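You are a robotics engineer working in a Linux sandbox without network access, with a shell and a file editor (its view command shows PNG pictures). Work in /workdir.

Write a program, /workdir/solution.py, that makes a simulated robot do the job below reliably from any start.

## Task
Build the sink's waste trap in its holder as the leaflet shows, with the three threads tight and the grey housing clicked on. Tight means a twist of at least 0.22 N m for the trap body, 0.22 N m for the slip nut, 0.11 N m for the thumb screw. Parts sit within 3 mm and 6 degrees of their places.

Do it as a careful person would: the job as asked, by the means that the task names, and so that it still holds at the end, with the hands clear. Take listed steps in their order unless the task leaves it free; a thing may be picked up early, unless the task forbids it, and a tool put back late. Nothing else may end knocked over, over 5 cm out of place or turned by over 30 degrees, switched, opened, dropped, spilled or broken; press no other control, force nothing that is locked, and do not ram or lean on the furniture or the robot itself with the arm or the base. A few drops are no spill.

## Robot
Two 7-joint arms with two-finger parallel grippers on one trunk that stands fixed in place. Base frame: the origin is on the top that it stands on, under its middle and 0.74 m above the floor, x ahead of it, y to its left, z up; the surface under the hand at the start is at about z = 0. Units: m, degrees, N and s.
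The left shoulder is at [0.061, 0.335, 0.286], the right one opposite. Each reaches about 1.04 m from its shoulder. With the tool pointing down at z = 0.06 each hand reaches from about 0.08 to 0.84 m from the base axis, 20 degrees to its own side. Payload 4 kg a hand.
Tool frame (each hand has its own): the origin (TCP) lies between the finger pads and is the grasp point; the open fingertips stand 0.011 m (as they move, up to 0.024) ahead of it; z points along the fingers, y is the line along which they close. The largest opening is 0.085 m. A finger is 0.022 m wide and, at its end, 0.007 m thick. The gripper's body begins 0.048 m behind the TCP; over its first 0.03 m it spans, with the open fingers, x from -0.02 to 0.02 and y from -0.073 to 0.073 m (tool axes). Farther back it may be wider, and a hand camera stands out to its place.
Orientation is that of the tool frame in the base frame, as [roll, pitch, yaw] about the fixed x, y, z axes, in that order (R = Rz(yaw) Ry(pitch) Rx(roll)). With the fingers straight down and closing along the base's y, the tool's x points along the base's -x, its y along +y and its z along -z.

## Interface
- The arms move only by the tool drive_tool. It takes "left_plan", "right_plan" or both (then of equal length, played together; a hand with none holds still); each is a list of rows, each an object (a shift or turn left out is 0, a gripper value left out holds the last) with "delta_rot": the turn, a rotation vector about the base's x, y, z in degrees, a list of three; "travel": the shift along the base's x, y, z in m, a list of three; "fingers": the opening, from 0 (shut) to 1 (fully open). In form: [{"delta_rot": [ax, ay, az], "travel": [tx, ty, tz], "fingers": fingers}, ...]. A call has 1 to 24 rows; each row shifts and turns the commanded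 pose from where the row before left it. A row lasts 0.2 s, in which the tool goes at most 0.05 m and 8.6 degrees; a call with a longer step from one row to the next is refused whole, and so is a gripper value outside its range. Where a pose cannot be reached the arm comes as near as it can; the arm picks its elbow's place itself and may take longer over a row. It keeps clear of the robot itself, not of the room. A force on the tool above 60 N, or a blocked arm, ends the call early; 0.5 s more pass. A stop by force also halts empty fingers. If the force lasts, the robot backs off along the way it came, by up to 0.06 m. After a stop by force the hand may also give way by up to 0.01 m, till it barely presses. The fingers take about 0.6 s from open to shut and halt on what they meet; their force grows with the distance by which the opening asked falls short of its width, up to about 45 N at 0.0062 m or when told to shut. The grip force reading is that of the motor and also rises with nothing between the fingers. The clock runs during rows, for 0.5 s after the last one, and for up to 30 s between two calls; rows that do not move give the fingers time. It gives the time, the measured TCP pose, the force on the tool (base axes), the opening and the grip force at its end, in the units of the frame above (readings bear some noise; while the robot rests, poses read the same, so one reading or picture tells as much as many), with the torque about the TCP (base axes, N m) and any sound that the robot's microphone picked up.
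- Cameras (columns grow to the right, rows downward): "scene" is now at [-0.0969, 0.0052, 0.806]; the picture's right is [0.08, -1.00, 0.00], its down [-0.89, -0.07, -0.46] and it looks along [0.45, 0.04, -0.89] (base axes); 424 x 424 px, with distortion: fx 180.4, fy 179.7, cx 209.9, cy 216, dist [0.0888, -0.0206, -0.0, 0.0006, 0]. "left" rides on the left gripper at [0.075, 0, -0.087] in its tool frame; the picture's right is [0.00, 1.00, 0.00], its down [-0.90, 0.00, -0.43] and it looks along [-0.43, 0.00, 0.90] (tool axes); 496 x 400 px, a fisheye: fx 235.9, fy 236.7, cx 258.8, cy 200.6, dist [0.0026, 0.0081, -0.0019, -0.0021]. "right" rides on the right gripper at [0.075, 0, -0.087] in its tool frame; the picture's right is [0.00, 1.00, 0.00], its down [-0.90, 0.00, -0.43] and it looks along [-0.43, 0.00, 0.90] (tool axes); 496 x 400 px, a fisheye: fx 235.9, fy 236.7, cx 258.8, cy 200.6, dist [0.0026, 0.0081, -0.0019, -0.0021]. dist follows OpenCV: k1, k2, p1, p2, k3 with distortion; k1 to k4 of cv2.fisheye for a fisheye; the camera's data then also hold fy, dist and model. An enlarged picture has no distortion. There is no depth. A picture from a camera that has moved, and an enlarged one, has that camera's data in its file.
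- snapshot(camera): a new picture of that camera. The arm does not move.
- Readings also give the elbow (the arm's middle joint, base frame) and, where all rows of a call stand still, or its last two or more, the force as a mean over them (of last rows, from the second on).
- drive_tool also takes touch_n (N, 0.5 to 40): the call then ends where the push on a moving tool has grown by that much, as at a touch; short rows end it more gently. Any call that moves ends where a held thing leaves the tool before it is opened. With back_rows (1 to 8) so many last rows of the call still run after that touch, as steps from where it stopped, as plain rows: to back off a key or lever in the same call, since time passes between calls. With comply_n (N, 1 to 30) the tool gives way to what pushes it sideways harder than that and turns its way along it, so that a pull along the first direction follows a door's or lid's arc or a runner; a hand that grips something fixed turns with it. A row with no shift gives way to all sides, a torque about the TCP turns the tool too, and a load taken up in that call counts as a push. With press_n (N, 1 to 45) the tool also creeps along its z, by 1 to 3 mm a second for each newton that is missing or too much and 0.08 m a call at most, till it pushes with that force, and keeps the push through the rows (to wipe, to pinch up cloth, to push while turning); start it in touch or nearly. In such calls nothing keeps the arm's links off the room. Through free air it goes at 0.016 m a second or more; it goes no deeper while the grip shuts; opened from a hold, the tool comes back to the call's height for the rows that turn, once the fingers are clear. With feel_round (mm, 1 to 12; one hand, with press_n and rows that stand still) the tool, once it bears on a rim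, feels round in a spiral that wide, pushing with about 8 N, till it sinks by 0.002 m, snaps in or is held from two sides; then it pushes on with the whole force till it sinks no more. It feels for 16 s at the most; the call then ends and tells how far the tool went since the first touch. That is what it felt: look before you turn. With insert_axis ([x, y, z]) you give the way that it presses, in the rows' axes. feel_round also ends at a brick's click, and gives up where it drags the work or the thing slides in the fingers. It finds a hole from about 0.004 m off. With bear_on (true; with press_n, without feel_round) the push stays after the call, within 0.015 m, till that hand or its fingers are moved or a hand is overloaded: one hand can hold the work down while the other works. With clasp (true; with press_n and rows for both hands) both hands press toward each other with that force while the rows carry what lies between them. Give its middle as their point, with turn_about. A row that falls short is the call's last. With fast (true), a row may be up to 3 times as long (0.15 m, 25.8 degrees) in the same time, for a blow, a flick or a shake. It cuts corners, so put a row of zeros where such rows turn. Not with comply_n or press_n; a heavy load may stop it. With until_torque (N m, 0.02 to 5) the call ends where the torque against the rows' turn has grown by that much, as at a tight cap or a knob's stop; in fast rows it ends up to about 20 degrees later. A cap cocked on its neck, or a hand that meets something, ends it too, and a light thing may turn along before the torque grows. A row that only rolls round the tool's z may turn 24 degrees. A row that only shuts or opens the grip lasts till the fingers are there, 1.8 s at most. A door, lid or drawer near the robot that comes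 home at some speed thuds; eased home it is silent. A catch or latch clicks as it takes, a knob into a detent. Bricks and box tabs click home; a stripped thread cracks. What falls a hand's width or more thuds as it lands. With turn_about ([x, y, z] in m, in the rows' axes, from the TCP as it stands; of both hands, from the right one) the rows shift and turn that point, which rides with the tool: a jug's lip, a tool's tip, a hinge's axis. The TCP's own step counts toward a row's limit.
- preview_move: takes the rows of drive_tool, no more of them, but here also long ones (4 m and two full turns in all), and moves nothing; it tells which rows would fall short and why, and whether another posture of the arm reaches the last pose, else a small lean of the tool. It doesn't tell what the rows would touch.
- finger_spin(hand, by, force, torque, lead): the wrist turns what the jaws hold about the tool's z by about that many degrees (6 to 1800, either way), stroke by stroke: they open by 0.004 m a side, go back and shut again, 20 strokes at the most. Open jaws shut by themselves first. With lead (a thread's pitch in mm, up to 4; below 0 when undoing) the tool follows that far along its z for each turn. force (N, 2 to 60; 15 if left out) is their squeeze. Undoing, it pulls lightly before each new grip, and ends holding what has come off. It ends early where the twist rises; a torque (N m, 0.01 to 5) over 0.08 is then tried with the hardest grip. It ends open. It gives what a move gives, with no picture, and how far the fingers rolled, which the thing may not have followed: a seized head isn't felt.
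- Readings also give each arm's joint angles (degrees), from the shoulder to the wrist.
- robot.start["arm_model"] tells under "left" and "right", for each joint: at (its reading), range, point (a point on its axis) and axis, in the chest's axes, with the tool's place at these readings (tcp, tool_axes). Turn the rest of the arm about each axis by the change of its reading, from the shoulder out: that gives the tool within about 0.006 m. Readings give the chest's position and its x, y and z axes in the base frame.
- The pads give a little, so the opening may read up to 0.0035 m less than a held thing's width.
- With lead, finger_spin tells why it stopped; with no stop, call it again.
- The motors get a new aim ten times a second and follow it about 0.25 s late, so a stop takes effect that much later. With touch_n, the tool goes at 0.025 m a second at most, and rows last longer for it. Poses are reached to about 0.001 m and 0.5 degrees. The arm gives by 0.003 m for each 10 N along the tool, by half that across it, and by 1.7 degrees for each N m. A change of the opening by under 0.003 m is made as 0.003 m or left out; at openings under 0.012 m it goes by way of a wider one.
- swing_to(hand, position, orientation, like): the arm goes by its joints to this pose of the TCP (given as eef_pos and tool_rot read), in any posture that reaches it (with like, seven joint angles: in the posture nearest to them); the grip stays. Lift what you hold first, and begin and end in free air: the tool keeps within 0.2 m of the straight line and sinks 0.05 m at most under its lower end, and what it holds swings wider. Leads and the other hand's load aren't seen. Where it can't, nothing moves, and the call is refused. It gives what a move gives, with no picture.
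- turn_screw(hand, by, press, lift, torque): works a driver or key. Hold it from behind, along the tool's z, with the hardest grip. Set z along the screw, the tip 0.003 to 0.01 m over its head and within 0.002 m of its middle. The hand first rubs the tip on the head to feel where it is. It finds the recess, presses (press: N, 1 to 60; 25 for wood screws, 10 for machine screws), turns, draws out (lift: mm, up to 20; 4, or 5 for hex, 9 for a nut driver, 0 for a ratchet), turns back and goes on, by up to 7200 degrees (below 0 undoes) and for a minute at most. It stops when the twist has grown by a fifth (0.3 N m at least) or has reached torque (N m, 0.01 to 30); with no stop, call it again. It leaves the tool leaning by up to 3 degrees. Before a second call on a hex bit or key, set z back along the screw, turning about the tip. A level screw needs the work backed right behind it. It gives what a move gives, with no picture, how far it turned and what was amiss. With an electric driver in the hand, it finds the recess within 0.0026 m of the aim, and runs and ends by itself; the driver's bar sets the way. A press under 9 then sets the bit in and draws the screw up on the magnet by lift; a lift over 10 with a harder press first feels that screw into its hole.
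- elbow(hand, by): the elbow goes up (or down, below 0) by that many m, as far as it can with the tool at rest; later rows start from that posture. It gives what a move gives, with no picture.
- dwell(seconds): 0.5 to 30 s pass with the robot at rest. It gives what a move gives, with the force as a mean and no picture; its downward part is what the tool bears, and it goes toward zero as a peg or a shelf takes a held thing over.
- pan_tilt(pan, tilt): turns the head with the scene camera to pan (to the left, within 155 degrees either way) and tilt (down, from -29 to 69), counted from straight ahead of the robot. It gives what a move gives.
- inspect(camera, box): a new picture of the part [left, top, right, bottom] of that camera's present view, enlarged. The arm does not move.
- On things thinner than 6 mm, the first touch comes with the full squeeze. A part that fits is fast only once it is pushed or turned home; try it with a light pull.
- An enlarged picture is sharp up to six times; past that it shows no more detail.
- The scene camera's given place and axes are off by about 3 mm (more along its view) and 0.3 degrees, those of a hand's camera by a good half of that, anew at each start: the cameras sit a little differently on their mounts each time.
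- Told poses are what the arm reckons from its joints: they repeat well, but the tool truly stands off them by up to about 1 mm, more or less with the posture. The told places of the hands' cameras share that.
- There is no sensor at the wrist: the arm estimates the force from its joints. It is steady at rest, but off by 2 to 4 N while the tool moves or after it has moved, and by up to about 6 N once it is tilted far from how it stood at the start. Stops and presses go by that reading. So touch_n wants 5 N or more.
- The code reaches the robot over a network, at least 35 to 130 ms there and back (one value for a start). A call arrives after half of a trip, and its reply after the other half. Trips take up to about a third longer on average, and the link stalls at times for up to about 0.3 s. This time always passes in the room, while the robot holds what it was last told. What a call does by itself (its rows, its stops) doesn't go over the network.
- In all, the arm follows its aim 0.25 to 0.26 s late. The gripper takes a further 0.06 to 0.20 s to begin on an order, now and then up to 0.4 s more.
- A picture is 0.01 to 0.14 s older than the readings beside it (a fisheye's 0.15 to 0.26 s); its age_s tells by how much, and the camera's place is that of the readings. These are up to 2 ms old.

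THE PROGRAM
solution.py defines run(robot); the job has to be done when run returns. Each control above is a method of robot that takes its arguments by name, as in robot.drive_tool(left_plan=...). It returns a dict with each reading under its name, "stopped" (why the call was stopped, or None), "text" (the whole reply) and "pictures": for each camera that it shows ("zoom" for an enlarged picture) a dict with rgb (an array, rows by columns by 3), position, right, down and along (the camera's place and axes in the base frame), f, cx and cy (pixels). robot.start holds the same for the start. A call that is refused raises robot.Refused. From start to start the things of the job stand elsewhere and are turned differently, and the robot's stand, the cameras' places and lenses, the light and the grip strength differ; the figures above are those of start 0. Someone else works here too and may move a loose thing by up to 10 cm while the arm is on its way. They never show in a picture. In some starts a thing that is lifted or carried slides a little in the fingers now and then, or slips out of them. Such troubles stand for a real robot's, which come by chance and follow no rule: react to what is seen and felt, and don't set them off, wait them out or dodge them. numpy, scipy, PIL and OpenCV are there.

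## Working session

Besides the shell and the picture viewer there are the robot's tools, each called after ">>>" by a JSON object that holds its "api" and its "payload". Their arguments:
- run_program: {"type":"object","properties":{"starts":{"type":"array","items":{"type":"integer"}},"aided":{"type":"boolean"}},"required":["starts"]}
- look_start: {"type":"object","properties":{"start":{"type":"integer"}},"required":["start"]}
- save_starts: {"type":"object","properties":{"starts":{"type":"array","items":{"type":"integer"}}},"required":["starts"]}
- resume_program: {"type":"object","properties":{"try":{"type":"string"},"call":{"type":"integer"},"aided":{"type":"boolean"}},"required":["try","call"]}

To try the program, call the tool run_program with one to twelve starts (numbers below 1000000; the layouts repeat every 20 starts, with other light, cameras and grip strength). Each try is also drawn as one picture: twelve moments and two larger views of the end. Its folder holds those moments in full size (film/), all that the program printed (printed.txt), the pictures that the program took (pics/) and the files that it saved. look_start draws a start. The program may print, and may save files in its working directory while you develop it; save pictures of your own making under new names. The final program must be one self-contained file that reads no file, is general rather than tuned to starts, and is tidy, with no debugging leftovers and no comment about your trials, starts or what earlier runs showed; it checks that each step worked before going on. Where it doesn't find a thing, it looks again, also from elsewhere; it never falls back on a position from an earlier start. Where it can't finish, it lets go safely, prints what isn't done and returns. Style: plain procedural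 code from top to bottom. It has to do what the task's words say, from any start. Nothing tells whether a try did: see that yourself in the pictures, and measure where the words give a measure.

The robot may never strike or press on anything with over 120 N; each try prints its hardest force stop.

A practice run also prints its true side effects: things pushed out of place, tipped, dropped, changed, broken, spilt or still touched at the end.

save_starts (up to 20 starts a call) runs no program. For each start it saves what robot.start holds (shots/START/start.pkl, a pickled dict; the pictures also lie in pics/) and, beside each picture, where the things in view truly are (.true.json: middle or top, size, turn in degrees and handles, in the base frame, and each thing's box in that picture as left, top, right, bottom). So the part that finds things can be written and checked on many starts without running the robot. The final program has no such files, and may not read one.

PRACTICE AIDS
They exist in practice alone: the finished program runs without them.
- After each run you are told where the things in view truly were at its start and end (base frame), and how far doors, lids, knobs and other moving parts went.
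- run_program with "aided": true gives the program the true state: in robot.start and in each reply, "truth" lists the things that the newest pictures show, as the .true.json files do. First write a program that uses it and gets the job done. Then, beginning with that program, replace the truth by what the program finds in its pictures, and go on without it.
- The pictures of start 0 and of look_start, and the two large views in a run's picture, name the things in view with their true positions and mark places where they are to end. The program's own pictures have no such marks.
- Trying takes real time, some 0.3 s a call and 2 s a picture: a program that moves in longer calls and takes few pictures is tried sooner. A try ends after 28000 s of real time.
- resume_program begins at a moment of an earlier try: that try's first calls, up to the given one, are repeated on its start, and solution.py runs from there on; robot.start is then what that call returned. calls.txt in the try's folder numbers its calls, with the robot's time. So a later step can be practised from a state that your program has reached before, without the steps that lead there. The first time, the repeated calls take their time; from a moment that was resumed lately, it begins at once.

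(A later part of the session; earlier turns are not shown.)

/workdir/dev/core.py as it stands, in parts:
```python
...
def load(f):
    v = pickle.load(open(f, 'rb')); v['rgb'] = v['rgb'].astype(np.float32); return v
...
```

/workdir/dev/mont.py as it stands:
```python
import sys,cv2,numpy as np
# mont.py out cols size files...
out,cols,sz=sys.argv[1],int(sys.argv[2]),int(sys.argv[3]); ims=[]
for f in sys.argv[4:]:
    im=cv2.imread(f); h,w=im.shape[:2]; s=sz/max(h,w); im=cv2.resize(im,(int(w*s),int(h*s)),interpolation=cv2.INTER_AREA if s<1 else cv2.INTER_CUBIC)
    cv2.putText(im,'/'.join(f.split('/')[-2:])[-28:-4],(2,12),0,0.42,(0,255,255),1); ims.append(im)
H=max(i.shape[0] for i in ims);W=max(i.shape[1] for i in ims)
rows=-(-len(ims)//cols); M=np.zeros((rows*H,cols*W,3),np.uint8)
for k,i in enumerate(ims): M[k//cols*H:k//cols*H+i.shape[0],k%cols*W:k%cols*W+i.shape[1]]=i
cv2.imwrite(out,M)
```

>>> {"api": "run_program", "payload": {"starts": [601,603,605,608,610,612,614,615,617,619]}}

```text
start 601: the program ran to its end; ended at 1431 s after 556 calls; force stops 0; side effects: none; picture: runs/090_start601/film.png
truly, at the start (base frame, m): trap cup middle [0.44, 0.189, 0.031], turned -163.0 degrees; cup seal middle [0.302, 0.316, 0.011], turned -83.0 degrees; dip tube middle [0.235, 0.001, 0.03], turned 36.0 degrees; inlet pipe middle [0.26, 0.226, 0.048], turned -1.0 degrees; pipe washer middle [0.387, 0.326, 0.012], turned -83.0 degrees; waste gasket middle [0.471, 0.335, 0.011], turned -83.0 degrees; waste strainer middle [0.154, 0.18, 0.006], turned -53.0 degrees; trap body middle [0.419, 0.047, 0.025], turned 127.0 degrees; slip nut middle [0.248, 0.593, 0.012], turned -29.0 degrees; waste housing middle [0.165, 0.34, 0.023], turned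 -47.0 degrees; thumb screw middle [0.316, 0.044, 0.01], turned 48.0 degrees; trap leaflet middle [0.62, 0.177, 0.133], turned -91.0 degrees; screw block middle [0.288, 0.465, 0.011], turned -90.0 degrees; seal rest middle [0.387, 0.326, 0.005], turned -83.0 degrees; soap grate middle [0.378, -0.155, 0.007], turned -86.0 degrees; short flask middle [0.438, -0.235, 0.04], turned -90.0 degrees
truly, at the end (base frame, m): trap cup middle [0.349, 0.15, 0.043], turned -150.0 degrees; cup seal middle [0.348, 0.149, 0.059], turned -83.0 degrees; dip tube middle [0.349, 0.15, 0.067], turned 34.0 degrees; inlet pipe middle [0.349, 0.15, 0.145], turned 0.0 degrees; pipe washer middle [0.348, 0.15, 0.146], turned -89.0 degrees; waste gasket middle [0.349, 0.15, 0.219], turned -86.0 degrees; waste strainer middle [0.349, 0.149, 0.218], turned -54.0 degrees; trap body middle [0.349, 0.133, 0.102], turned -89.0 degrees; slip nut middle [0.349, 0.15, 0.141], turned -43.0 degrees; waste housing middle [0.349, 0.15, 0.198], turned -46.0 degrees; thumb screw middle [0.349, 0.15, 0.22], turned -91.0 degrees; long pump tube middle [0.408, -0.764, 0.07], turned -90.0 degrees; short pump tube middle [0.408, -0.816, 0.085], turned -90.0 degrees; pump block middle [0.408, -0.79, 0.047], turned -90.0 degrees; tall flask middle [0.438, -0.635, 0.055], turned -90.0 degrees; screw block middle [0.288, 0.465, 0.011], turned -90.0 degrees
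The trap is built, tight and clicked on.

start 603: the program ran to its end; ended at 1499 s after 584 calls; force stops 0; side effects: none; picture: runs/090_start603/film.png
truly, at the start (base frame, m): trap cup middle [0.237, -0.078, 0.031], turned 62.0 degrees; cup seal middle [0.225, 0.107, 0.011], turned -90.0 degrees; dip tube middle [0.222, -0.235, 0.03], turned -8.0 degrees; inlet pipe middle [0.119, 0.221, 0.048], turned -156.0 degrees; pipe washer middle [0.31, 0.107, 0.012], turned -90.0 degrees; waste gasket middle [0.395, 0.108, 0.011], turned -90.0 degrees; waste strainer middle [0.195, 0.321, 0.006], turned -61.0 degrees; trap body middle [0.349, -0.217, 0.025], turned -106.0 degrees; slip nut middle [0.597, 0.273, 0.012], turned -34.0 degrees; waste housing middle [0.404, 0.262, 0.023], turned -142.0 degrees; thumb screw middle [0.386, 0.023, 0.01], turned -122.0 degrees; trap leaflet middle [0.595, 0.004, 0.133], turned -90.0 degrees; screw block middle [0.288, 0.265, 0.011], turned -90.0 degrees; seal rest middle [0.31, 0.107, 0.005], turned -90.0 degrees; soap grate middle [0.378, -0.355, 0.007], turned -86.0 degrees
truly, at the end (base frame, m): trap cup middle [0.348, -0.05, 0.043], turned 29.0 degrees; cup seal middle [0.347, -0.05, 0.059], turned -100.0 degrees; dip tube middle [0.348, -0.05, 0.067], turned -12.0 degrees; inlet pipe middle [0.348, -0.05, 0.145], turned -154.0 degrees; pipe washer middle [0.347, -0.05, 0.146], turned -77.0 degrees; waste gasket middle [0.347, -0.049, 0.219], turned -83.0 degrees; waste strainer middle [0.348, -0.049, 0.218], turned -61.0 degrees; trap body middle [0.348, -0.066, 0.102], turned -91.0 degrees; slip nut middle [0.348, -0.05, 0.141], turned -51.0 degrees; waste housing middle [0.348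, -0.05, 0.198], turned -141.0 degrees; thumb screw middle [0.348, -0.05, 0.22], turned -157.0 degrees; bamboo tray middle [0.308, 0.75, 0.018], turned -90.0 degrees; stone stand middle [0.323, -0.632, 0.011], turned -90.0 degrees; black collar middle [0.258, -0.435, 0.013], turned -90.0 degrees; tall flask middle [0.438, -0.835, 0.055], turned -90.0 degrees; bristle head middle [0.443, -0.735, 0.023], turned -90.0 degrees
The trap is built, tight and clicked on.

start 605: the program ran to its end; ended at 1582 s after 594 calls; force stops 0; side effects: none; picture: runs/090_start605/film.png
truly, at the start (base frame, m): trap cup middle [0.19, -0.104, 0.031], turned -75.0 degrees; cup seal middle [0.181, 0.244, 0.011], turned -93.0 degrees; dip tube middle [0.045, 0.107, 0.03], turned -121.0 degrees; inlet pipe middle [0.051, 0.453, 0.048], turned 153.0 degrees; pipe washer middle [0.266, 0.239, 0.012], turned -93.0 degrees; waste gasket middle [0.351, 0.235, 0.011], turned -93.0 degrees; waste strainer middle [0.124, 0.037, 0.006], turned -92.0 degrees; trap body middle [0.333, -0.029, 0.025], turned 112.0 degrees; slip nut middle [0.132, 0.133, 0.012], turned 113.0 degrees; waste housing middle [0.21, 0.319, 0.023], turned 89.0 degrees; thumb screw middle [0.091, 0.248, 0.01], turned 132.0 degrees; trap leaflet middle [0.511, 0.108, 0.133], turned -88.0 degrees; screw block middle [0.188, 0.415, 0.011], turned -90.0 degrees; soap grate middle [0.278, -0.205, 0.007], turned -86.0 degrees; seal rest middle [0.266, 0.239, 0.005], turned -93.0 degrees; short flask middle [0.338, -0.285, 0.04], turned -90.0 degrees
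truly, at the end (base frame, m): trap cup middle [0.248, 0.1, 0.043], turned -31.0 degrees; cup seal middle [0.249, 0.1, 0.059], turned -92.0 degrees; inlet pipe middle [0.248, 0.101, 0.145], turned 153.0 degrees; pipe washer middle [0.248, 0.1, 0.146], turned -88.0 degrees; waste gasket middle [0.249, 0.101, 0.219], turned -90.0 degrees; waste strainer middle [0.249, 0.101, 0.218], turned -92.0 degrees; trap body middle [0.249, 0.084, 0.102], turned -89.0 degrees; slip nut middle [0.248, 0.1, 0.141], turned 113.0 degrees; waste housing middle [0.248, 0.101, 0.198], turned 89.0 degrees; thumb screw middle [0.248, 0.101, 0.22], turned -109.0 degrees; long pump tube middle [0.308, -0.814, 0.07], turned -90.0 degrees; short pump tube middle [0.308, -0.866, 0.085], turned -90.0 degrees; tall flask middle [0.338, -0.685, 0.055], turned -90.0 degrees; pump block middle [0.308, -0.84, 0.047], turned -90.0 degrees; bristle head middle [0.343, -0.585, 0.023], turned -90.0 degrees; bamboo tray middle [0.208, 0.9, 0.018], turned -90.0 degrees
The trap is built, tight and clicked on.

start 608: the program ran to its end; ended at 1770 s after 701 calls; force stops 0; side effects: none; picture: runs/090_start608/film.png
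truly, at the start (base frame, m): trap cup middle [0.388, -0.333, 0.031], turned -18.0 degrees; cup seal middle [0.26, -0.022, 0.011], turned -96.0 degrees; dip tube middle [0.182, 0.019, 0.03], turned 5.0 degrees; inlet pipe middle [0.41, -0.108, 0.048], turned -109.0 degrees; pipe washer middle [0.344, -0.031, 0.012], turned -96.0 degrees; waste gasket middle [0.429, -0.04, 0.011], turned -96.0 degrees; waste strainer middle [0.196, 0.253, 0.006], turned 95.0 degrees; trap body middle [0.439, -0.218, 0.025], turned -76.0 degrees; slip nut middle [0.357, 0.055, 0.012], turned -80.0 degrees; waste housing middle [0.388, 0.218, 0.023], turned -114.0 degrees; thumb screw middle [0.072, 0.068, 0.01], turned 0.0 degrees; trap leaflet middle [0.617, -0.127, 0.133], turned -90.0 degrees; screw block middle [0.288, 0.165, 0.011], turned -90.0 degrees; seal rest middle [0.344, -0.031, 0.005], turned -96.0 degrees; soap grate middle [0.378, -0.455, 0.007], turned -86.0 degrees; black pump head middle [0.264, -0.46, 0.009], turned -90.0 degrees
truly, at the end (base frame, m): trap cup middle [0.349, -0.15, 0.043], turned 30.0 degrees; inlet pipe middle [0.349, -0.15, 0.145], turned -111.0 degrees; waste gasket middle [0.349, -0.149, 0.219], turned -98.0 degrees; waste strainer middle [0.349, -0.149, 0.218], turned 92.0 degrees; trap body middle [0.35, -0.166, 0.102], turned -85.0 degrees; slip nut middle [0.349, -0.15, 0.141], turned -96.0 degrees; waste housing middle [0.349, -0.15, 0.198], turned -118.0 degrees; thumb screw middle [0.349, -0.15, 0.22], turned 179.0 degrees; bamboo tray middle [0.308, 0.65, 0.018], turned -90.0 degrees; stone stand middle [0.323, -0.732, 0.011], turned -90.0 degrees; black collar middle [0.258, -0.535, 0.013], turned -90.0 degrees; neck seal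 middle [0.343, -0.545, 0.005], turned -90.0 degrees; black pump head middle [0.264, -0.46, 0.009], turned -90.0 degrees; soap block middle [0.443, -0.635, 0.014], turned -6.0 degrees; short flask middle [0.438, -0.535, 0.04], turned -90.0 degrees; bristle head middle [0.443, -0.835, 0.023], turned -90.0 degrees
Setback: the cup is not where it was seen.
Setback: no hand can get at the screw.
The trap is built, tight and clicked on.

start 610: the program ran to its end; ended at 1421 s after 532 calls; force stops 0; side effects: none; picture: runs/090_start610/film.png
truly, at the start (base frame, m): trap cup middle [0.187, -0.285, 0.031], turned -53.0 degrees; cup seal middle [0.163, 0.065, 0.011], turned -88.0 degrees; dip tube middle [0.448, -0.054, 0.03], turned -62.0 degrees; inlet pipe middle [0.241, 0.152, 0.048], turned -127.0 degrees; pipe washer middle [0.248, 0.068, 0.012], turned -88.0 degrees; waste gasket middle [0.333, 0.072, 0.011], turned -88.0 degrees; waste strainer middle [0.193, -0.155, 0.006], turned -20.0 degrees; trap body middle [0.361, -0.203, 0.025], turned 89.0 degrees; slip nut middle [0.415, 0.303, 0.012], turned -33.0 degrees; waste housing middle [0.19, -0.06, 0.023], turned 169.0 degrees; thumb screw middle [0.43, 0.214, 0.01], turned -146.0 degrees; trap leaflet middle [0.604, 0.001, 0.133], turned -89.0 degrees; soap grate middle [0.378, -0.355, 0.007], turned -86.0 degrees; screw block middle [0.288, 0.265, 0.011], turned -90.0 degrees; black pump head middle [0.265, -0.36, 0.009], turned -90.0 degrees; short flask middle [0.438, -0.435, 0.04], turned -90.0 degrees
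truly, at the end (base frame, m): trap cup middle [0.348, -0.05, 0.043], turned -32.0 degrees; cup seal middle [0.348, -0.05, 0.059], turned -103.0 degrees; dip tube middle [0.349, -0.05, 0.067], turned -62.0 degrees; inlet pipe middle [0.348, -0.05, 0.145], turned -128.0 degrees; pipe washer middle [0.348, -0.05, 0.146], turned -81.0 degrees; waste gasket middle [0.348, -0.05, 0.219], turned -85.0 degrees; waste strainer middle [0.348, -0.05, 0.218], turned -20.0 degrees; trap body middle [0.347, -0.067, 0.102], turned -94.0 degrees; slip nut middle [0.348, -0.05, 0.141], turned -35.0 degrees; waste housing middle [0.348, -0.05, 0.198], turned 170.0 degrees; thumb screw middle [0.348, -0.05, 0.22], turned -22.0 degrees; bamboo tray middle [0.308, 0.75, 0.018], turned -90.0 degrees; stone stand middle [0.323, -0.632, 0.011], turned -90.0 degrees; black collar middle [0.258, -0.435, 0.013], turned -90.0 degrees; tall flask middle [0.438, -0.835, 0.055], turned -90.0 degrees; bristle head middle [0.443, -0.735, 0.023], turned -90.0 degrees
The trap is built, tight and clicked on.

start 612: the program ran to its end; ended at 1652 s after 623 calls; force stops 0; side effects: none; picture: runs/090_start612/film.png
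truly, at the start (base frame, m): trap cup middle [0.098, -0.016, 0.031], turned 39.0 degrees; cup seal middle [0.281, 0.237, 0.011], turned -96.0 degrees; dip tube middle [0.236, 0.031, 0.03], turned -9.0 degrees; inlet pipe middle [0.45, 0.303, 0.048], turned 161.0 degrees; pipe washer middle [0.366, 0.228, 0.012], turned -96.0 degrees; waste gasket middle [0.45, 0.218, 0.011], turned -96.0 degrees; waste strainer middle [0.41, 0.508, 0.006], turned 164.0 degrees; trap body middle [0.352, -0.074, 0.025], turned 27.0 degrees; slip nut middle [0.194, 0.15, 0.012], turned -84.0 degrees; waste housing middle [0.274, 0.111, 0.023], turned 21.0 degrees; thumb screw middle [0.33, 0.307, 0.01], turned 93.0 degrees; trap leaflet middle [0.608, 0.163, 0.133], turned -89.0 degrees; seal rest middle [0.366, 0.228, 0.005], turned -96.0 degrees; soap grate middle [0.378, -0.205, 0.007], turned -86.0 degrees; screw block middle [0.288, 0.415, 0.011], turned -90.0 degrees; black pump head middle [0.264, -0.21, 0.009], turned -90.0 degrees
truly, at the end (base frame, m): trap cup middle [0.348, 0.1, 0.043], turned 28.0 degrees; cup seal middle [0.348, 0.099, 0.059], turned -102.0 degrees; inlet pipe middle [0.347, 0.1, 0.145], turned 157.0 degrees; waste gasket middle [0.348, 0.1, 0.219], turned -98.0 degrees; waste strainer middle [0.348, 0.1, 0.218], turned 163.0 degrees; trap body middle [0.347, 0.083, 0.102], turned -92.0 degrees; slip nut middle [0.348, 0.1, 0.141], turned -107.0 degrees; waste housing middle [0.347, 0.1, 0.198], turned 20.0 degrees; thumb screw middle [0.347, 0.1, 0.22], turned -92.0 degrees; long pump tube middle [0.408, -0.814, 0.07], turned -90.0 degrees; short pump tube middle [0.408, -0.866, 0.085], turned -90.0 degrees; tall flask middle [0.438, -0.685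, 0.055], turned -90.0 degrees; bamboo tray middle [0.308, 0.9, 0.018], turned -90.0 degrees; pump block middle [0.408, -0.84, 0.047], turned -90.0 degrees; stone stand middle [0.323, -0.482, 0.011], turned -90.0 degrees; bristle head middle [0.443, -0.585, 0.023], turned -90.0 degrees
Setback: the fingers did not get hold of the strainer.
The trap is built, tight and clicked on.

start 614: the program ran to its end; ended at 1737 s after 651 calls; force stops 0; side effects: none; picture: runs/090_start614/film.png
truly, at the start (base frame, m): trap cup middle [0.297, -0.119, 0.031], turned -131.0 degrees; cup seal middle [0.265, 0.048, 0.011], turned -84.0 degrees; dip tube middle [0.191, -0.272, 0.03], turned 127.0 degrees; inlet pipe middle [0.43, -0.022, 0.048], turned -20.0 degrees; pipe washer middle [0.349, 0.057, 0.012], turned -84.0 degrees; waste gasket middle [0.434, 0.065, 0.011], turned -84.0 degrees; waste strainer middle [0.144, 0.141, 0.006], turned 94.0 degrees; trap body middle [0.421, -0.177, 0.025], turned 80.0 degrees; slip nut middle [0.384, 0.27, 0.012], turned -42.0 degrees; waste housing middle [0.499, 0.245, 0.023], turned -17.0 degrees; thumb screw middle [0.203, 0.289, 0.01], turned -17.0 degrees; trap leaflet middle [0.608, -0.027, 0.133], turned -91.0 degrees; soap grate middle [0.378, -0.355, 0.007], turned -86.0 degrees; short flask middle [0.438, -0.435, 0.04], turned -90.0 degrees; seal rest middle [0.349, 0.057, 0.005], turned -84.0 degrees; black pump head middle [0.265, -0.36, 0.009], turned -90.0 degrees
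truly, at the end (base frame, m): trap cup middle [0.348, -0.05, 0.043], turned -152.0 degrees; cup seal middle [0.349, -0.049, 0.059], turned -86.0 degrees; inlet pipe middle [0.348, -0.05, 0.145], turned -16.0 degrees; pipe washer middle [0.348, -0.05, 0.146], turned -82.0 degrees; waste gasket middle [0.348, -0.05, 0.219], turned -83.0 degrees; waste strainer middle [0.349, -0.05, 0.218], turned 95.0 degrees; trap body middle [0.349, -0.066, 0.102], turned -88.0 degrees; slip nut middle [0.348, -0.05, 0.141], turned -56.0 degrees; waste housing middle [0.348, -0.05, 0.198], turned -15.0 degrees; thumb screw middle [0.348, -0.05, 0.22], turned -158.0 degrees; bamboo tray middle [0.308, 0.75, 0.018], turned -90.0 degrees; stone stand middle [0.323, -0.632, 0.011], turned -90.0 degrees; black collar middle [0.258, -0.435, 0.013], turned -90.0 degrees; tall flask middle [0.438, -0.835, 0.055], turned -90.0 degrees; bristle head middle [0.443, -0.735, 0.023], turned -90.0 degrees; long pump tube middle [0.408, -0.964, 0.07], turned -90.0 degrees
Setback: the body does not go in.
The trap is built, tight and clicked on.

start 615: the program ran to its end; ended at 1636 s after 577 calls; force stops 0; side effects: none; picture: runs/090_start615/film.png
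truly, at the start (base frame, m): trap cup middle [0.176, 0.105, 0.031], turned -19.0 degrees; cup seal middle [0.301, 0.094, 0.011], turned -76.0 degrees; dip tube middle [0.418, -0.135, 0.03], turned -159.0 degrees; inlet pipe middle [0.471, 0.226, 0.048], turned -109.0 degrees; pipe washer middle [0.383, 0.114, 0.012], turned -76.0 degrees; waste gasket middle [0.466, 0.134, 0.011], turned -76.0 degrees; waste strainer middle [0.243, -0.01, 0.006], turned -3.0 degrees; trap body middle [0.26, -0.204, 0.025], turned 31.0 degrees; slip nut middle [0.09, 0.091, 0.012], turned -84.0 degrees; waste housing middle [0.456, 0.375, 0.023], turned 78.0 degrees; thumb screw middle [0.442, 0.037, 0.01], turned -132.0 degrees; seal rest middle [0.383, 0.114, 0.005], turned -76.0 degrees; screw block middle [0.288, 0.265, 0.011], turned -90.0 degrees; trap leaflet middle [0.623, 0.008, 0.133], turned -91.0 degrees; soap grate middle [0.378, -0.355, 0.007], turned -86.0 degrees; short flask middle [0.438, -0.435, 0.04], turned -90.0 degrees
truly, at the end (base frame, m): trap cup middle [0.349, -0.05, 0.043], turned -30.0 degrees; cup seal middle [0.349, -0.051, 0.059], turned -76.0 degrees; dip tube middle [0.349, -0.051, 0.067], turned -149.0 degrees; inlet pipe middle [0.349, -0.05, 0.145], turned -108.0 degrees; pipe washer middle [0.349, -0.05, 0.146], turned -80.0 degrees; waste gasket middle [0.349, -0.049, 0.219], turned -79.0 degrees; waste strainer middle [0.349, -0.05, 0.218], turned -6.0 degrees; trap body middle [0.348, -0.067, 0.102], turned -92.0 degrees; slip nut middle [0.349, -0.05, 0.141], turned -103.0 degrees; waste housing middle [0.349, -0.05, 0.198], turned 79.0 degrees; thumb screw middle [0.349, -0.05, 0.22], turned 107.0 degrees; bamboo tray middle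 [0.308, 0.75, 0.018], turned -90.0 degrees; stone stand middle [0.323, -0.632, 0.011], turned -90.0 degrees; black collar middle [0.258, -0.435, 0.013], turned -90.0 degrees; tall flask middle [0.438, -0.835, 0.055], turned -90.0 degrees; bristle head middle [0.443, -0.735, 0.023], turned -90.0 degrees
The trap is built, tight and clicked on.

start 617: the program ran to its end; ended at 1640 s after 636 calls; force stops 0; side effects: none; picture: runs/090_start617/film.png
truly, at the start (base frame, m): trap cup middle [0.232, -0.179, 0.031], turned 161.0 degrees; cup seal middle [0.278, -0.015, 0.011], turned -90.0 degrees; dip tube middle [0.454, -0.158, 0.03], turned 89.0 degrees; inlet pipe middle [0.469, -0.101, 0.048], turned 180.0 degrees; pipe washer middle [0.363, -0.015, 0.012], turned -90.0 degrees; waste gasket middle [0.448, -0.015, 0.011], turned -90.0 degrees; waste strainer middle [0.142, 0.013, 0.006], turned -177.0 degrees; trap body middle [0.454, -0.333, 0.025], turned 32.0 degrees; slip nut middle [0.407, 0.066, 0.012], turned 98.0 degrees; waste housing middle [0.457, 0.212, 0.023], turned -11.0 degrees; thumb screw middle [0.364, 0.165, 0.01], turned -166.0 degrees; trap leaflet middle [0.622, -0.09, 0.133], turned -90.0 degrees; soap grate middle [0.378, -0.455, 0.007], turned -86.0 degrees; short flask middle [0.438, -0.535, 0.04], turned -90.0 degrees; screw block middle [0.288, 0.165, 0.011], turned -90.0 degrees; black pump head middle [0.264, -0.46, 0.009], turned -90.0 degrees
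truly, at the end (base frame, m): trap cup middle [0.348, -0.15, 0.043], turned -152.0 degrees; cup seal middle [0.348, -0.15, 0.059], turned -90.0 degrees; dip tube middle [0.348, -0.15, 0.067], turned 87.0 degrees; inlet pipe middle [0.347, -0.151, 0.145], turned -180.0 degrees; pipe washer middle [0.348, -0.15, 0.146], turned -96.0 degrees; waste gasket middle [0.347, -0.151, 0.219], turned -157.0 degrees; waste strainer middle [0.347, -0.15, 0.218], turned -178.0 degrees; trap body middle [0.347, -0.167, 0.102], turned -91.0 degrees; slip nut middle [0.348, -0.15, 0.141], turned 94.0 degrees; waste housing middle [0.347, -0.151, 0.198], turned -15.0 degrees; thumb screw middle [0.347, -0.151, 0.22], turned -155.0 degrees; bamboo tray middle [0.308, 0.65, 0.018], turned -90.0 degrees; stone stand middle [0.323, -0.732, 0.011], turned -90.0 degrees; black collar middle [0.258, -0.535, 0.013], turned -90.0 degrees; neck seal middle [0.343, -0.545, 0.005], turned -90.0 degrees; black pump head middle [0.264, -0.46, 0.009], turned -90.0 degrees
Setback: the arm was stopped: stopped (left hand): the held thing left the tool; the commanded pose is now the measured one.
Setback: the screw could not be lifted.
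The trap is built, tight and clicked on.

start 619: the program ran to its end; ended at 2315 s after 790 calls; force stops 1, the hardest at 61 N; side effects: none; picture: runs/090_start619/film.png
truly, at the start (base frame, m): trap cup middle [0.26, -0.251, 0.031], turned 107.0 degrees; cup seal middle [0.214, 0.002, 0.011], turned -94.0 degrees; dip tube middle [0.251, -0.12, 0.03], turned -18.0 degrees; inlet pipe middle [0.433, -0.128, 0.048], turned 99.0 degrees; pipe washer middle [0.299, -0.004, 0.012], turned -94.0 degrees; waste gasket middle [0.384, -0.01, 0.011], turned -94.0 degrees; waste strainer middle [0.484, 0.219, 0.006], turned -21.0 degrees; trap body middle [0.339, -0.37, 0.025], turned -170.0 degrees; slip nut middle [0.158, 0.098, 0.012], turned -170.0 degrees; waste housing middle [0.305, 0.094, 0.023], turned 167.0 degrees; thumb screw middle [0.453, 0.086, 0.01], turned -7.0 degrees; trap leaflet middle [0.622, -0.09, 0.133], turned -90.0 degrees; screw block middle [0.288, 0.165, 0.011], turned -90.0 degrees; seal rest middle [0.299, -0.004, 0.005], turned -94.0 degrees; soap grate middle [0.378, -0.455, 0.007], turned -86.0 degrees
truly, at the end (base frame, m): trap cup middle [0.348, -0.15, 0.043], turned 149.0 degrees; inlet pipe middle [0.348, -0.151, 0.145], turned 69.0 degrees; waste gasket middle [0.348, -0.15, 0.219], turned -97.0 degrees; waste strainer middle [0.348, -0.151, 0.218], turned -22.0 degrees; trap body middle [0.348, -0.167, 0.102], turned -90.0 degrees; slip nut middle [0.348, -0.15, 0.141], turned 170.0 degrees; waste housing middle [0.348, -0.151, 0.198], turned 128.0 degrees; thumb screw middle [0.348, -0.151, 0.22], turned 142.0 degrees; bamboo tray middle [0.308, 0.65, 0.018], turned -90.0 degrees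; stone stand middle [0.323, -0.732, 0.011], turned -90.0 degrees; black collar middle [0.258, -0.535, 0.013], turned -90.0 degrees; neck seal middle [0.343, -0.545, 0.005], turned -90.0 degrees; black pump head middle [0.264, -0.46, 0.009], turned -90.0 degrees; soap block middle [0.443, -0.635, 0.014], turned -6.0 degrees; short flask middle [0.438, -0.535, 0.04], turned -90.0 degrees; bristle head middle [0.443, -0.835, 0.023], turned -90.0 degrees
Setback: the housing is not to be seen on the trap.
Setback: the housing is nowhere to be seen.
Setback: the housing has not clicked on.
The trap is built, tight and clicked on.
```

```bash
cd /workdir/runs/090_start619; sed -n '360,790p' calls.txt | awk '{n=$4; sub(/_.*/,"",n); printf "%s:%d:%s ", $1,$2,substr(n,1,3)} END{print ""}'; ls pics/*.png | wc -l; python3 - <<'E'
import json,glob
for f in sorted(glob.glob('pics/*.json')):
    k=int(f[5:].split('_')[0])
    if k>400:
        d=json.load(open(f)); print(f[5:-5],[round(x,3) for x in d['position']],end=' | ')
E
```

```text
360:920:swi 361:922:dri 362:922:ins 363:925:dri 364:927:dri 365:928:dri 366:929:dri 367:930:dri 368:932:dri 369:933:swi 370:937:swi 371:938:swi 372:939:dri 373:939:ins 374:943:dri 375:944:dri 376:945:dri 377:945:ins 378:950:dri 379:951:dri 380:953:dri 381:961:dri 382:962:dri 383:964:dri 384:966:dri 385:966:ins 386:969:dri 387:971:dri 388:976:swi 389:977:dri 390:977:ins 391:983:swi 392:987:swi 393:988:swi 394:992:swi 395:997:swi 396:998:dri 397:998:sna 398:998:ins 399:1003:swi 400:1004:dri 401:1004:ins 402:1007:swi 403:1009:dri 404:1009:ins 405:1043:swi 406:1048:swi 407:1052:swi 408:1055:swi 409:1057:swi 410:1059:dri 411:1059:ins 412:1061:swi 413:1065:swi 414:1068:swi 415:1073:swi 416:1077:swi 417:1078:dri 418:1078:ins 419:1113:swi 420:1117:swi 421:1118:pan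 422:1118:sna 423:1118:ins 424:1118:ins 425:1118:ins 426:1118:ins 427:1118:ins 428:1119:ins 429:1119:ins 430:1119:ins 431:1139:swi 432:1144:swi 433:1148:swi 434:1150:swi 435:1152:dri 436:1152:ins 437:1153:swi 438:1154:dri 439:1155:ins 440:1171:swi 441:1172:dri 442:1172:ins 443:1173:swi 444:1175:dri 445:1175:ins 446:1192:swi 447:1196:swi 448:1201:swi 449:1205:swi 450:1210:swi 451:1211:dri 452:1211:ins 453:1212:swi 454:1214:dri 455:1214:ins 456:1248:swi 457:1253:swi 458:1260:swi 459:1261:dri 460:1261:sna 461:1261:ins 462:1272:swi 463:1279:swi 464:1280:dri 465:1280:sna 466:1280:ins 467:1285:swi 468:1286:dri 469:1286:ins 470:1300:swi 471:1302:swi 472:1305:swi 473:1306:dri 474:1306:ins 475:1337:swi 476:1338:dri 477:1338:ins 478:1339:swi 479:1341:dri 480:1341:ins 481:1344:swi 482:1345:dri 483:1345:ins 484:1347:swi 485:1348:dri 486:1348:ins 487:1352:swi 488:1353:dri 489:1354:ins 490:1355:swi 491:1356:dri 492:1356:ins 493:1359:swi 494:1360:dri 495:1360:sna 496:1361:ins 497:1365:swi 498:1367:dri 499:1367:ins 500:1368:swi 501:1369:dri 502:1369:ins 503:1384:swi 504:1385:dri 505:1385:ins 506:1387:swi 507:1388:dri 508:1388:ins 509:1404:swi 510:1408:swi 511:1413:swi 512:1417:swi 513:1422:swi 514:1423:dri 515:1423:sna 516:1423:ins 517:1443:swi 518:1445:dri 519:1445:ins 520:1447:swi 521:1461:swi 522:1463:swi 523:1464:dri 524:1464:ins 525:1492:swi 526:1496:swi 527:1498:swi 528:1499:dri 529:1499:ins 530:1512:swi 531:1542:swi 532:1543:dri 533:1544:sna 534:1544:ins 535:1551:swi 536:1556:swi 537:1560:swi 538:1563:swi 539:1565:dri 540:1565:sna 541:1565:ins 542:1575:swi 543:1579:swi 544:1583:swi 545:1587:swi 546:1588:dri 547:1588:sna 548:1588:ins 549:1595:swi 550:1599:swi 551:1607:swi 552:1609:dri 553:1609:sna 554:1609:ins 555:1618:swi 556:1626:swi 557:1627:dri 558:1627:sna 559:1628:ins 560:1636:swi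 561:1637:dri 562:1637:ins 563:1639:swi 564:1640:dri 565:1640:ins 566:1666:swi 567:1668:dri 568:1668:ins 569:1669:swi 570:1673:swi 571:1674:swi 572:1675:dri 573:1675:ins 574:1691:swi 575:1706:swi 576:1707:dri 577:1707:sna 578:1707:ins 579:1718:swi 580:1719:dri 581:1719:ins 582:1721:swi 583:1722:dri 584:1722:ins 585:1737:swi 586:1739:dri 587:1739:ins 588:1740:swi 589:1741:dri 590:1741:ins 591:1764:swi 592:1768:swi 593:1772:swi 594:1773:dri 595:1773:sna 596:1773:ins 597:1776:swi 598:1777:dri 599:1778:ins 600:1780:swi 601:1782:dri 602:1782:ins 603:1785:dri 604:1787:dri 605:1790:dri 606:1792:dri 607:1794:dri 608:1796:dri 609:1797:dri 610:1799:dri 611:1800:dri 612:1801:ins 613:1803:dri 614:1806:dri 615:1807:swi 616:1809:dri 617:1809:ins 618:1812:swi 619:1813:dri 620:1813:ins 621:1816:dri 622:1818:dri 623:1821:dri 624:1823:dri 625:1825:dri 626:1827:dri 627:1828:dri 628:1830:dri 629:1832:dri 630:1832:ins 631:1835:dri 632:1839:swi 633:1843:swi 634:1844:swi 635:1847:swi 636:1851:swi 637:1852:dri 638:1852:ins 639:1856:dri 640:1857:dri 641:1858:dri 642:1859:dri 643:1861:dri 644:1863:swi 645:1864:swi 646:1865:swi 647:1867:dri 648:1867:ins 649:1869:dri 650:1870:dri 651:1871:dri 652:1871:ins 653:1875:dri 654:1876:dri 655:1877:dri 656:1879:dri 657:1880:ins 658:1882:dri 659:1882:ins 660:1884:dri 661:1891:dri 662:1895:swi 663:1898:swi 664:1899:swi 665:1902:swi 666:1905:swi 667:1908:swi 668:1909:dri 669:1909:ins 670:1913:dri 671:1914:dri 672:1915:dri 673:1916:dri 674:1918:dri 675:1921:swi 676:1922:swi 677:1923:dri 678:1923:ins 679:1926:dri 680:1927:dri 681:1928:dri 682:1929:ins 683:1932:dri 684:1934:dri 685:1935:dri 686:1937:dri 687:1938:dri 688:1941:dri 689:1942:dri 690:1944:dri 691:1944:ins 692:1946:dri 693:1950:swi 694:1954:swi 695:1955:swi 696:1959:swi 697:1963:swi 698:1964:swi 699:1966:dri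 700:1966:ins 701:1970:dri 702:1971:dri 703:1972:dri 704:1974:dri 705:1975:dri 706:1976:dri 707:1977:dri 708:1978:dri 709:1980:dri 710:1992:swi 711:1993:dri 712:1993:ins 713:1994:ins 714:1994:ins 715:1996:dri 716:2000:dri 717:2001:dri 718:2003:dri 719:2003:ins 720:2006:dri 721:2010:swi 722:2011:dri 723:2011:ins 724:2015:dri 725:2017:dri 726:2018:dri 727:2019:dri 728:2020:dri 729:2022:dri 730:2023:dri 731:2026:swi 732:2027:dri 733:2027:ins 734:2029:dri 735:2031:dri 736:2032:dri 737:2032:ins 738:2035:dri 739:2036:dri 740:2038:dri 741:2039:dri 742:2040:dri 743:2043:dri 744:2044:dri 745:2046:dri 746:2046:ins 747:2048:dri 748:2050:swi 749:2059:swi 750:2061:swi 751:2062:dri 752:2062:ins 753:2066:dri 754:2068:dri 755:2069:dri 756:2070:dri 757:2074:swi 758:2078:swi 759:2079:swi 760:2080:dri 761:2080:ins 762:2084:dri 763:2085:dri 764:2087:dri 765:2088:dri 766:2090:dri 767:2091:dri 768:2092:dri 769:2093:dri 770:2141:fin 771:2143:dri 772:2144:dri 773:2146:dri 774:2203:fin 775:2204:dri 776:2205:dri 777:2262:fin 778:2263:dri 779:2285:fin 780:2296:fin 781:2297:dri 782:2299:dri 783:2299:ins 784:2304:swi 785:2307:swi 786:2308:swi 787:2309:dri 788:2311:dri 789:2315:swi 
159
407_zoom [0.285, 0.022, 0.206] | 419_zoom [0.328, -0.221, 0.349] | 423_zoom [0.326, -0.221, 0.337] | 431_zoom [0.327, -0.216, 0.355] | 437_zoom [0.273, -0.149, 0.387] | 444_right [0.344, -0.15, 0.42] | 445_zoom [0.344, -0.15, 0.42] | 448_zoom [0.345, -0.2, 0.24] | 451_zoom [0.265, -0.2, 0.451] | 459_zoom [0.313, -0.183, 0.26] | 466_zoom [0.253, -0.239, 0.24] | 471_scene [-0.097, -0.0, 0.806] | 472_zoom [-0.097, -0.0, 0.806] | 473_zoom [-0.097, -0.0, 0.806] | 474_zoom [-0.097, -0.0, 0.806] | 475_zoom [-0.097, -0.0, 0.806] | 476_zoom [-0.097, -0.0, 0.806] | 477_zoom [-0.097, -0.0, 0.806] | 478_zoom [-0.097, -0.0, 0.806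] | 479_zoom [-0.097, -0.0, 0.806] | 485_zoom [0.465, 0.209, 0.241] | 488_zoom [0.385, 0.21, 0.24] | 491_zoom [0.466, 0.21, 0.24] | 494_zoom [0.386, 0.21, 0.24] | 502_zoom [0.347, -0.15, 0.433] | 505_zoom [0.267, -0.149, 0.433] | 511_left [0.14, 0.551, 0.42] | 512_zoom [0.14, 0.551, 0.42] | 516_left [0.2, 0.021, 0.42] | 517_zoom [0.2, 0.021, 0.42] | 520_zoom [0.033, 0.028, 0.38] | 525_zoom [0.09, 0.084, 0.451] | 529_zoom [0.288, 0.164, 0.241] | 532_zoom [0.209, 0.165, 0.24] | 535_zoom [0.453, 0.087, 0.241] | 538_zoom [0.373, 0.087, 0.241] | 541_zoom [0.484, 0.219, 0.241] | 544_zoom [0.405, 0.219, 0.24] | 547_left [0.36, 0.281, 0.42] | 548_zoom [0.36, 0.281, 0.42] | 551_zoom [0.484, 0.22, 0.241] | 554_zoom [0.404, 0.22, 0.24] | 557_zoom [0.479, 0.226, 0.241] | 560_zoom [0.399, 0.226, 0.241] | 568_right [0.379, -0.12, 0.42] | 569_zoom [0.379, -0.12, 0.42] | 572_zoom [0.278, -0.142, 0.24] | 577_zoom [0.199, -0.143, 0.24] | 583_zoom [0.332, -0.212, 0.24] | 587_right [0.2, -0.299, 0.42] | 588_zoom [0.2, -0.299, 0.42] | 594_left [0.06, 0.171, 0.42] | 595_zoom [0.06, 0.171, 0.42] | 602_right [0.059, -0.17, 0.42] | 603_zoom [0.059, -0.17, 0.42] | 608_left [0.45, 0.551, 0.421] | 609_zoom [0.45, 0.551, 0.421] | 613_right [0.45, -0.45, 0.421] | 614_zoom [0.45, -0.45, 0.421] | 617_zoom [0.343, -0.622, 0.24] | 620_zoom [0.263, -0.622, 0.24] | 624_zoom [0.557, -0.315, 0.24] | 629_zoom [0.478, -0.316, 0.241] | 633_right [0.119, -0.581, 0.42] | 634_zoom [0.119, -0.581, 0.42] | 637_zoom [0.303, -0.624, 0.24] | 640_zoom [0.223, -0.624, 0.24] | 643_zoom [0.329, -0.623, 0.24] | 646_zoom [0.248, -0.623, 0.24] | 652_left [0.58, 0.1, 0.42] | 653_zoom [0.58, 0.1, 0.42] | 656_zoom [0.273, -0.149, 0.387] | 659_zoom [0.273, -0.149, 0.387] | 669_zoom [0.272, -0.147, 0.369] | 674_zoom [0.272, -0.149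, 0.387] | 677_zoom [0.272, -0.149, 0.387] | 687_zoom [0.272, -0.148, 0.369] | 695_zoom [0.389, 0.069, 0.194] | 706_zoom [0.353, -0.071, 0.358] | 710_zoom [0.353, -0.073, 0.346] | 715_zoom [0.35, -0.074, 0.384] | 717_zoom [0.408, -0.059, 0.394] | 727_zoom [0.465, 0.148, 0.184] | 736_zoom [0.327, -0.222, 0.357] | 740_zoom [0.327, -0.223, 0.344] | 749_zoom [0.327, -0.22, 0.375] | 759_zoom [0.39, 0.095, 0.211] | 771_zoom [0.155, 0.168, 0.109] | 772_zoom [0.155, 0.168, 0.109] | 773_zoom [0.155, 0.168, 0.109] | 778_zoom [0.129, 0.165, 0.13] | 782_zoom [0.213, 0.165, 0.218] | 792_zoom [0.272, -0.15, 0.387] | 796_zoom [0.274, -0.151, 0.365] | 805_zoom [0.271, -0.152, 0.392] | 812_zoom [0.348, -0.333, 0.108] | 821_zoom [0.385, -0.216, 0.418] | 844_zoom [0.343, -0.223, 0.398] | 
```

View /workdir/runs/090_start619/film.png

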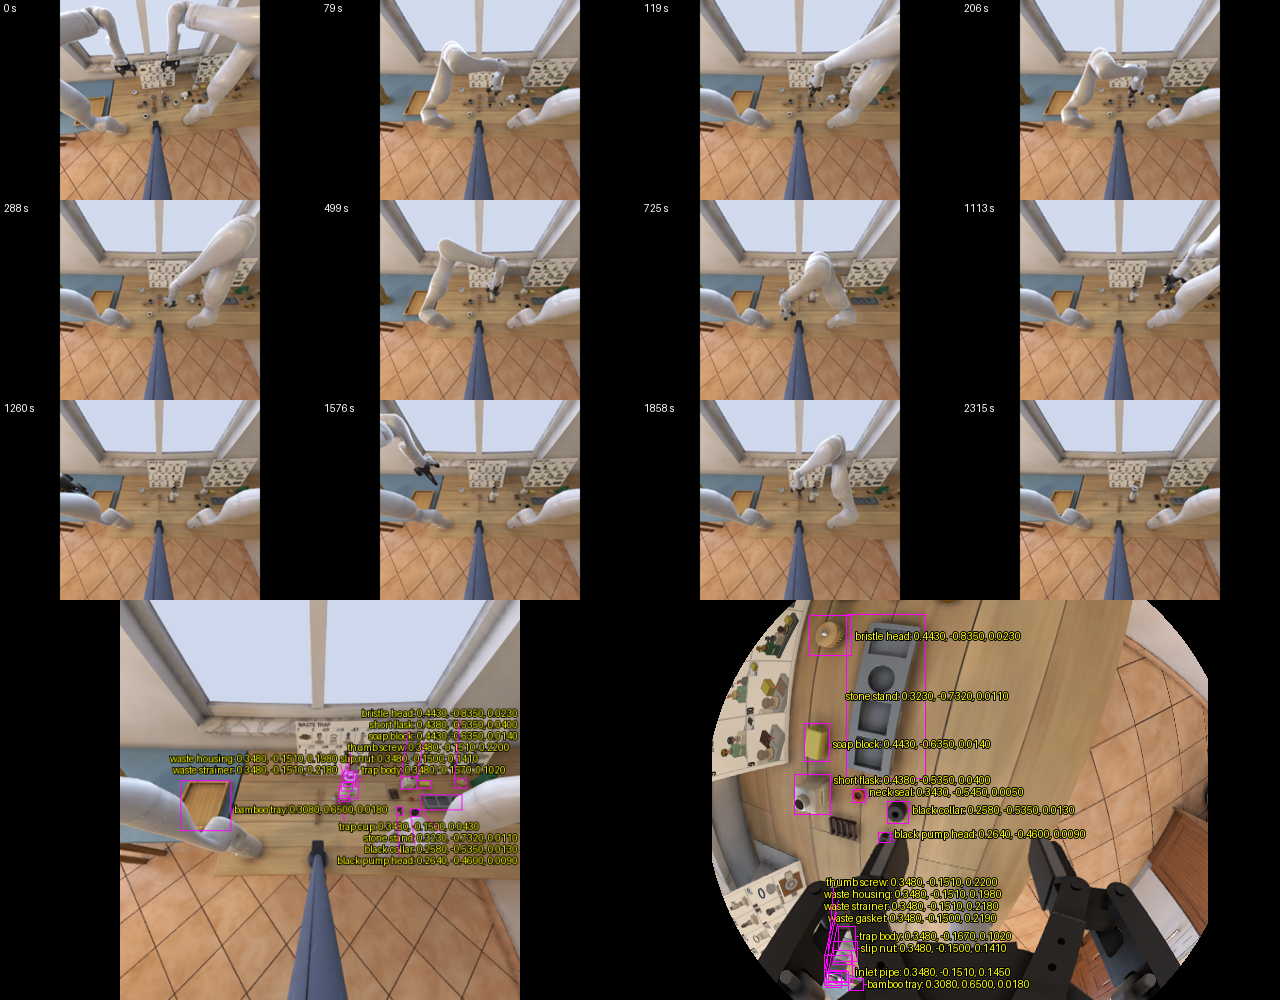

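```bash
cd /workdir/runs/090_start619/pics; python3 ../../../dev/mont.py /tmp/m1.png 4 380 419_zoom.png 423_zoom.png 431_zoom.png 437_zoom.png 502_zoom.png 656_zoom.png 669_zoom.png 687_zoom.png 812_zoom.png 821_zoom.png 844_zoom.png ../../090_start617/pics/$(ls ../../090_start617/pics | grep zoom.png | tail -1); sed -n '/^def poses_in_trap/,/^def stand_over_trap/p;/^def set_in/,/^def caught_on_rim/p' /workdir/solution.py; sed -n '/^STEPS/,/^THREADS/p' /workdir/solution.py
```

```text
def poses_in_trap(name):
    """The poses that a part may have on the trap; a ring may also hang by one side."""
    step = step_of(name)
    centre = job['poses'][step['guide']][:3, 3] * [1, 1, 0]
    heights = np.arange(step['seat'] - 2 * MM, step['meets'] + 6 * MM, 3 * MM)
    if name == 'body':
        return [frame(centre + z * Z, about_z(yaw)) for z in heights[::2] for yaw in range(0, 360, 15)]
    poses = [frame(centre + z * Z) for z in heights]
    for tilt, sag, drift in HANGING if name in RINGS else ():
        for out, along, _ in (about_z(yaw).T for yaw in range(0, 360, 30)):
            place = centre + (step['meets'] - sag * MM) * Z + drift * radius_of(name) * out
            poses.append(frame(place, turn(along, tilt)))
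    return poses


def trap_as_seen(views, guide):
    """The parts that are built in, moved to where these views show one of them."""
    pose, built = job['poses'][guide], [(n, job['poses'][n]) for n in job['built']]
    quality, seen = refine(views, guide, pose, slides(X, Y), [(n, p) for n, p in built if n != guide], 1.5)
    shift = (seen - pose)[:3, 3] * (quality > 0.35 and near_axis(seen[:3, 3], 4 * MM))
    return [(n, shifted(p, shift)) for n, p in built]


def look_in_trap(hand, name):
    """Measures a part on the trap, at whatever height it sits; if it is not there, its place is forgotten."""
    def possible(pose):
        offset, tilt = pose[:3, 3] - seat[:3, 3], norm(pose[:2, 2])
        centred = norm(offset[:2]) < 3.5 * MM + 0.5 * radius_of(name) * tilt
        return centred and offset[2] > -3 * MM and not (tilt > 0.03 and buried(name, pose, others))

    step, starts = step_of(name), poses_in_trap(name)
    white_on_white = job['poses'].pop(name, None) is not None and name in ('body', 'nut')
    seat = frame([*job['poses'][step['guide']][:2, 3], step['seat']])
    job['last_seen'][name] = seat[:3, 3]
    shown = [(name, start) for start in starts[::3] + starts[-1:]]
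    views, others = [close_up(hand, *shown, margin=5 * MM)], [(n, job['poses'][n]) for n in job['built']]
    if name in RINGS:
        # From one side alone, a ring that hangs aslant looks much like one that lies deeper.
        views += close_up_from_aside(hand, *shown, margin=5 * MM)
        others = trap_as_seen(views, step['guide'])
    starts = [start for start in starts if has_colour(views[0], name, start, others)] or [seat]
    shifts = np.vstack([lattice(X, Y, 2.3 * MM, 0.75 * MM) + z * MM * Z for z in (-1, 0, 1)])
    level = [start for start in starts if start[2, 2] > 0.999] or [seat]
    freedoms = slides(X, Y, Z) + tilts(Z) * (name == 'body')
    fits = [best_fit(views, name, level, shifts, lambda *_: freedoms, others, possible)]
    if name in RINGS:
        fits.append(best_fit(views, name, starts, shifts, all_freedoms, others, possible))
    quality, pose = max(fits, key=first)
    if not good_fit(name, quality + 0.22 * white_on_white):
        raise Setback(f'the {name} is not to be seen on the trap')
    job['poses'][name] = pose
    return pose


def stand_over_trap(name, yaws=range(0, 360, 45)):
def set_in(grip):
    """Puts a held part on the trap, as far as it goes by itself, and lets go of it."""
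    hand, name, step = grip['hand'], grip['name'], step_of(grip['name'])
    line_up(grip)
    if name in RINGS:
        tips = fingertip_height(tool_of(hand), grip['width'])
        fall = min(tips - step['release'], height_held(grip) - step['meets'] + 2 * MM)
        creep(hand, shifted(tool_of(hand), -fall * Z), touch=6, step=MM)
    elif lower(grip, step['seat'] - 2 * MM) > step['release']:
        if name == 'tube' and abs(height_held(grip) - LUGS_UPSIDE_DOWN) < 3 * MM:
            grip['held'] = grip['held'] @ frame(height_of(name) * Z, about_y(180))
            raise Setback('the tube is upside down')
        if name == 'cup':
            find_hexagon(grip)
        else:
            feel_for_hole(hand)
        if lower(grip, step['seat'] - 2 * MM) > step['release']:
            raise Setback(f'the {name} does not go in')
    let_go(hand, 0.05)
    look_in_trap(hand, name)


def caught_on_rim(name):
STEPS = {'cup': (23, 18, 14, 12, 'holder'), 'seal': (74, 74.5, 68, 57.3, 'cup'),
         'tube': (74, 41, 39.5, 37, 'cup'), 'body': (74, 69.5, 69.5, 61, 'cup'),
         'pipe': (143, 101, 99.5, 97, 'body'), 'washer': (193, 193.5, 185, 143, 'pipe'),
         'nut': (193, 150, 149.5, 129, 'pipe'), 'housing': (193, 179, 178.5, 175, 'pipe'),
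         'gasket': (221, 221.5, 220.5, 217.4, 'housing'), 'strainer': (222, 219, 215, 213, 'housing'),
         'screw': (216, 209, 208, 200, 'strainer')}
# Pitch in mm, and the twist to tighten to in N m: about twice the least that counts as tight.
THREADS = {'body': (2, 0.45), 'nut': (2, 0.42), 'screw': (1, 0.2)}
```

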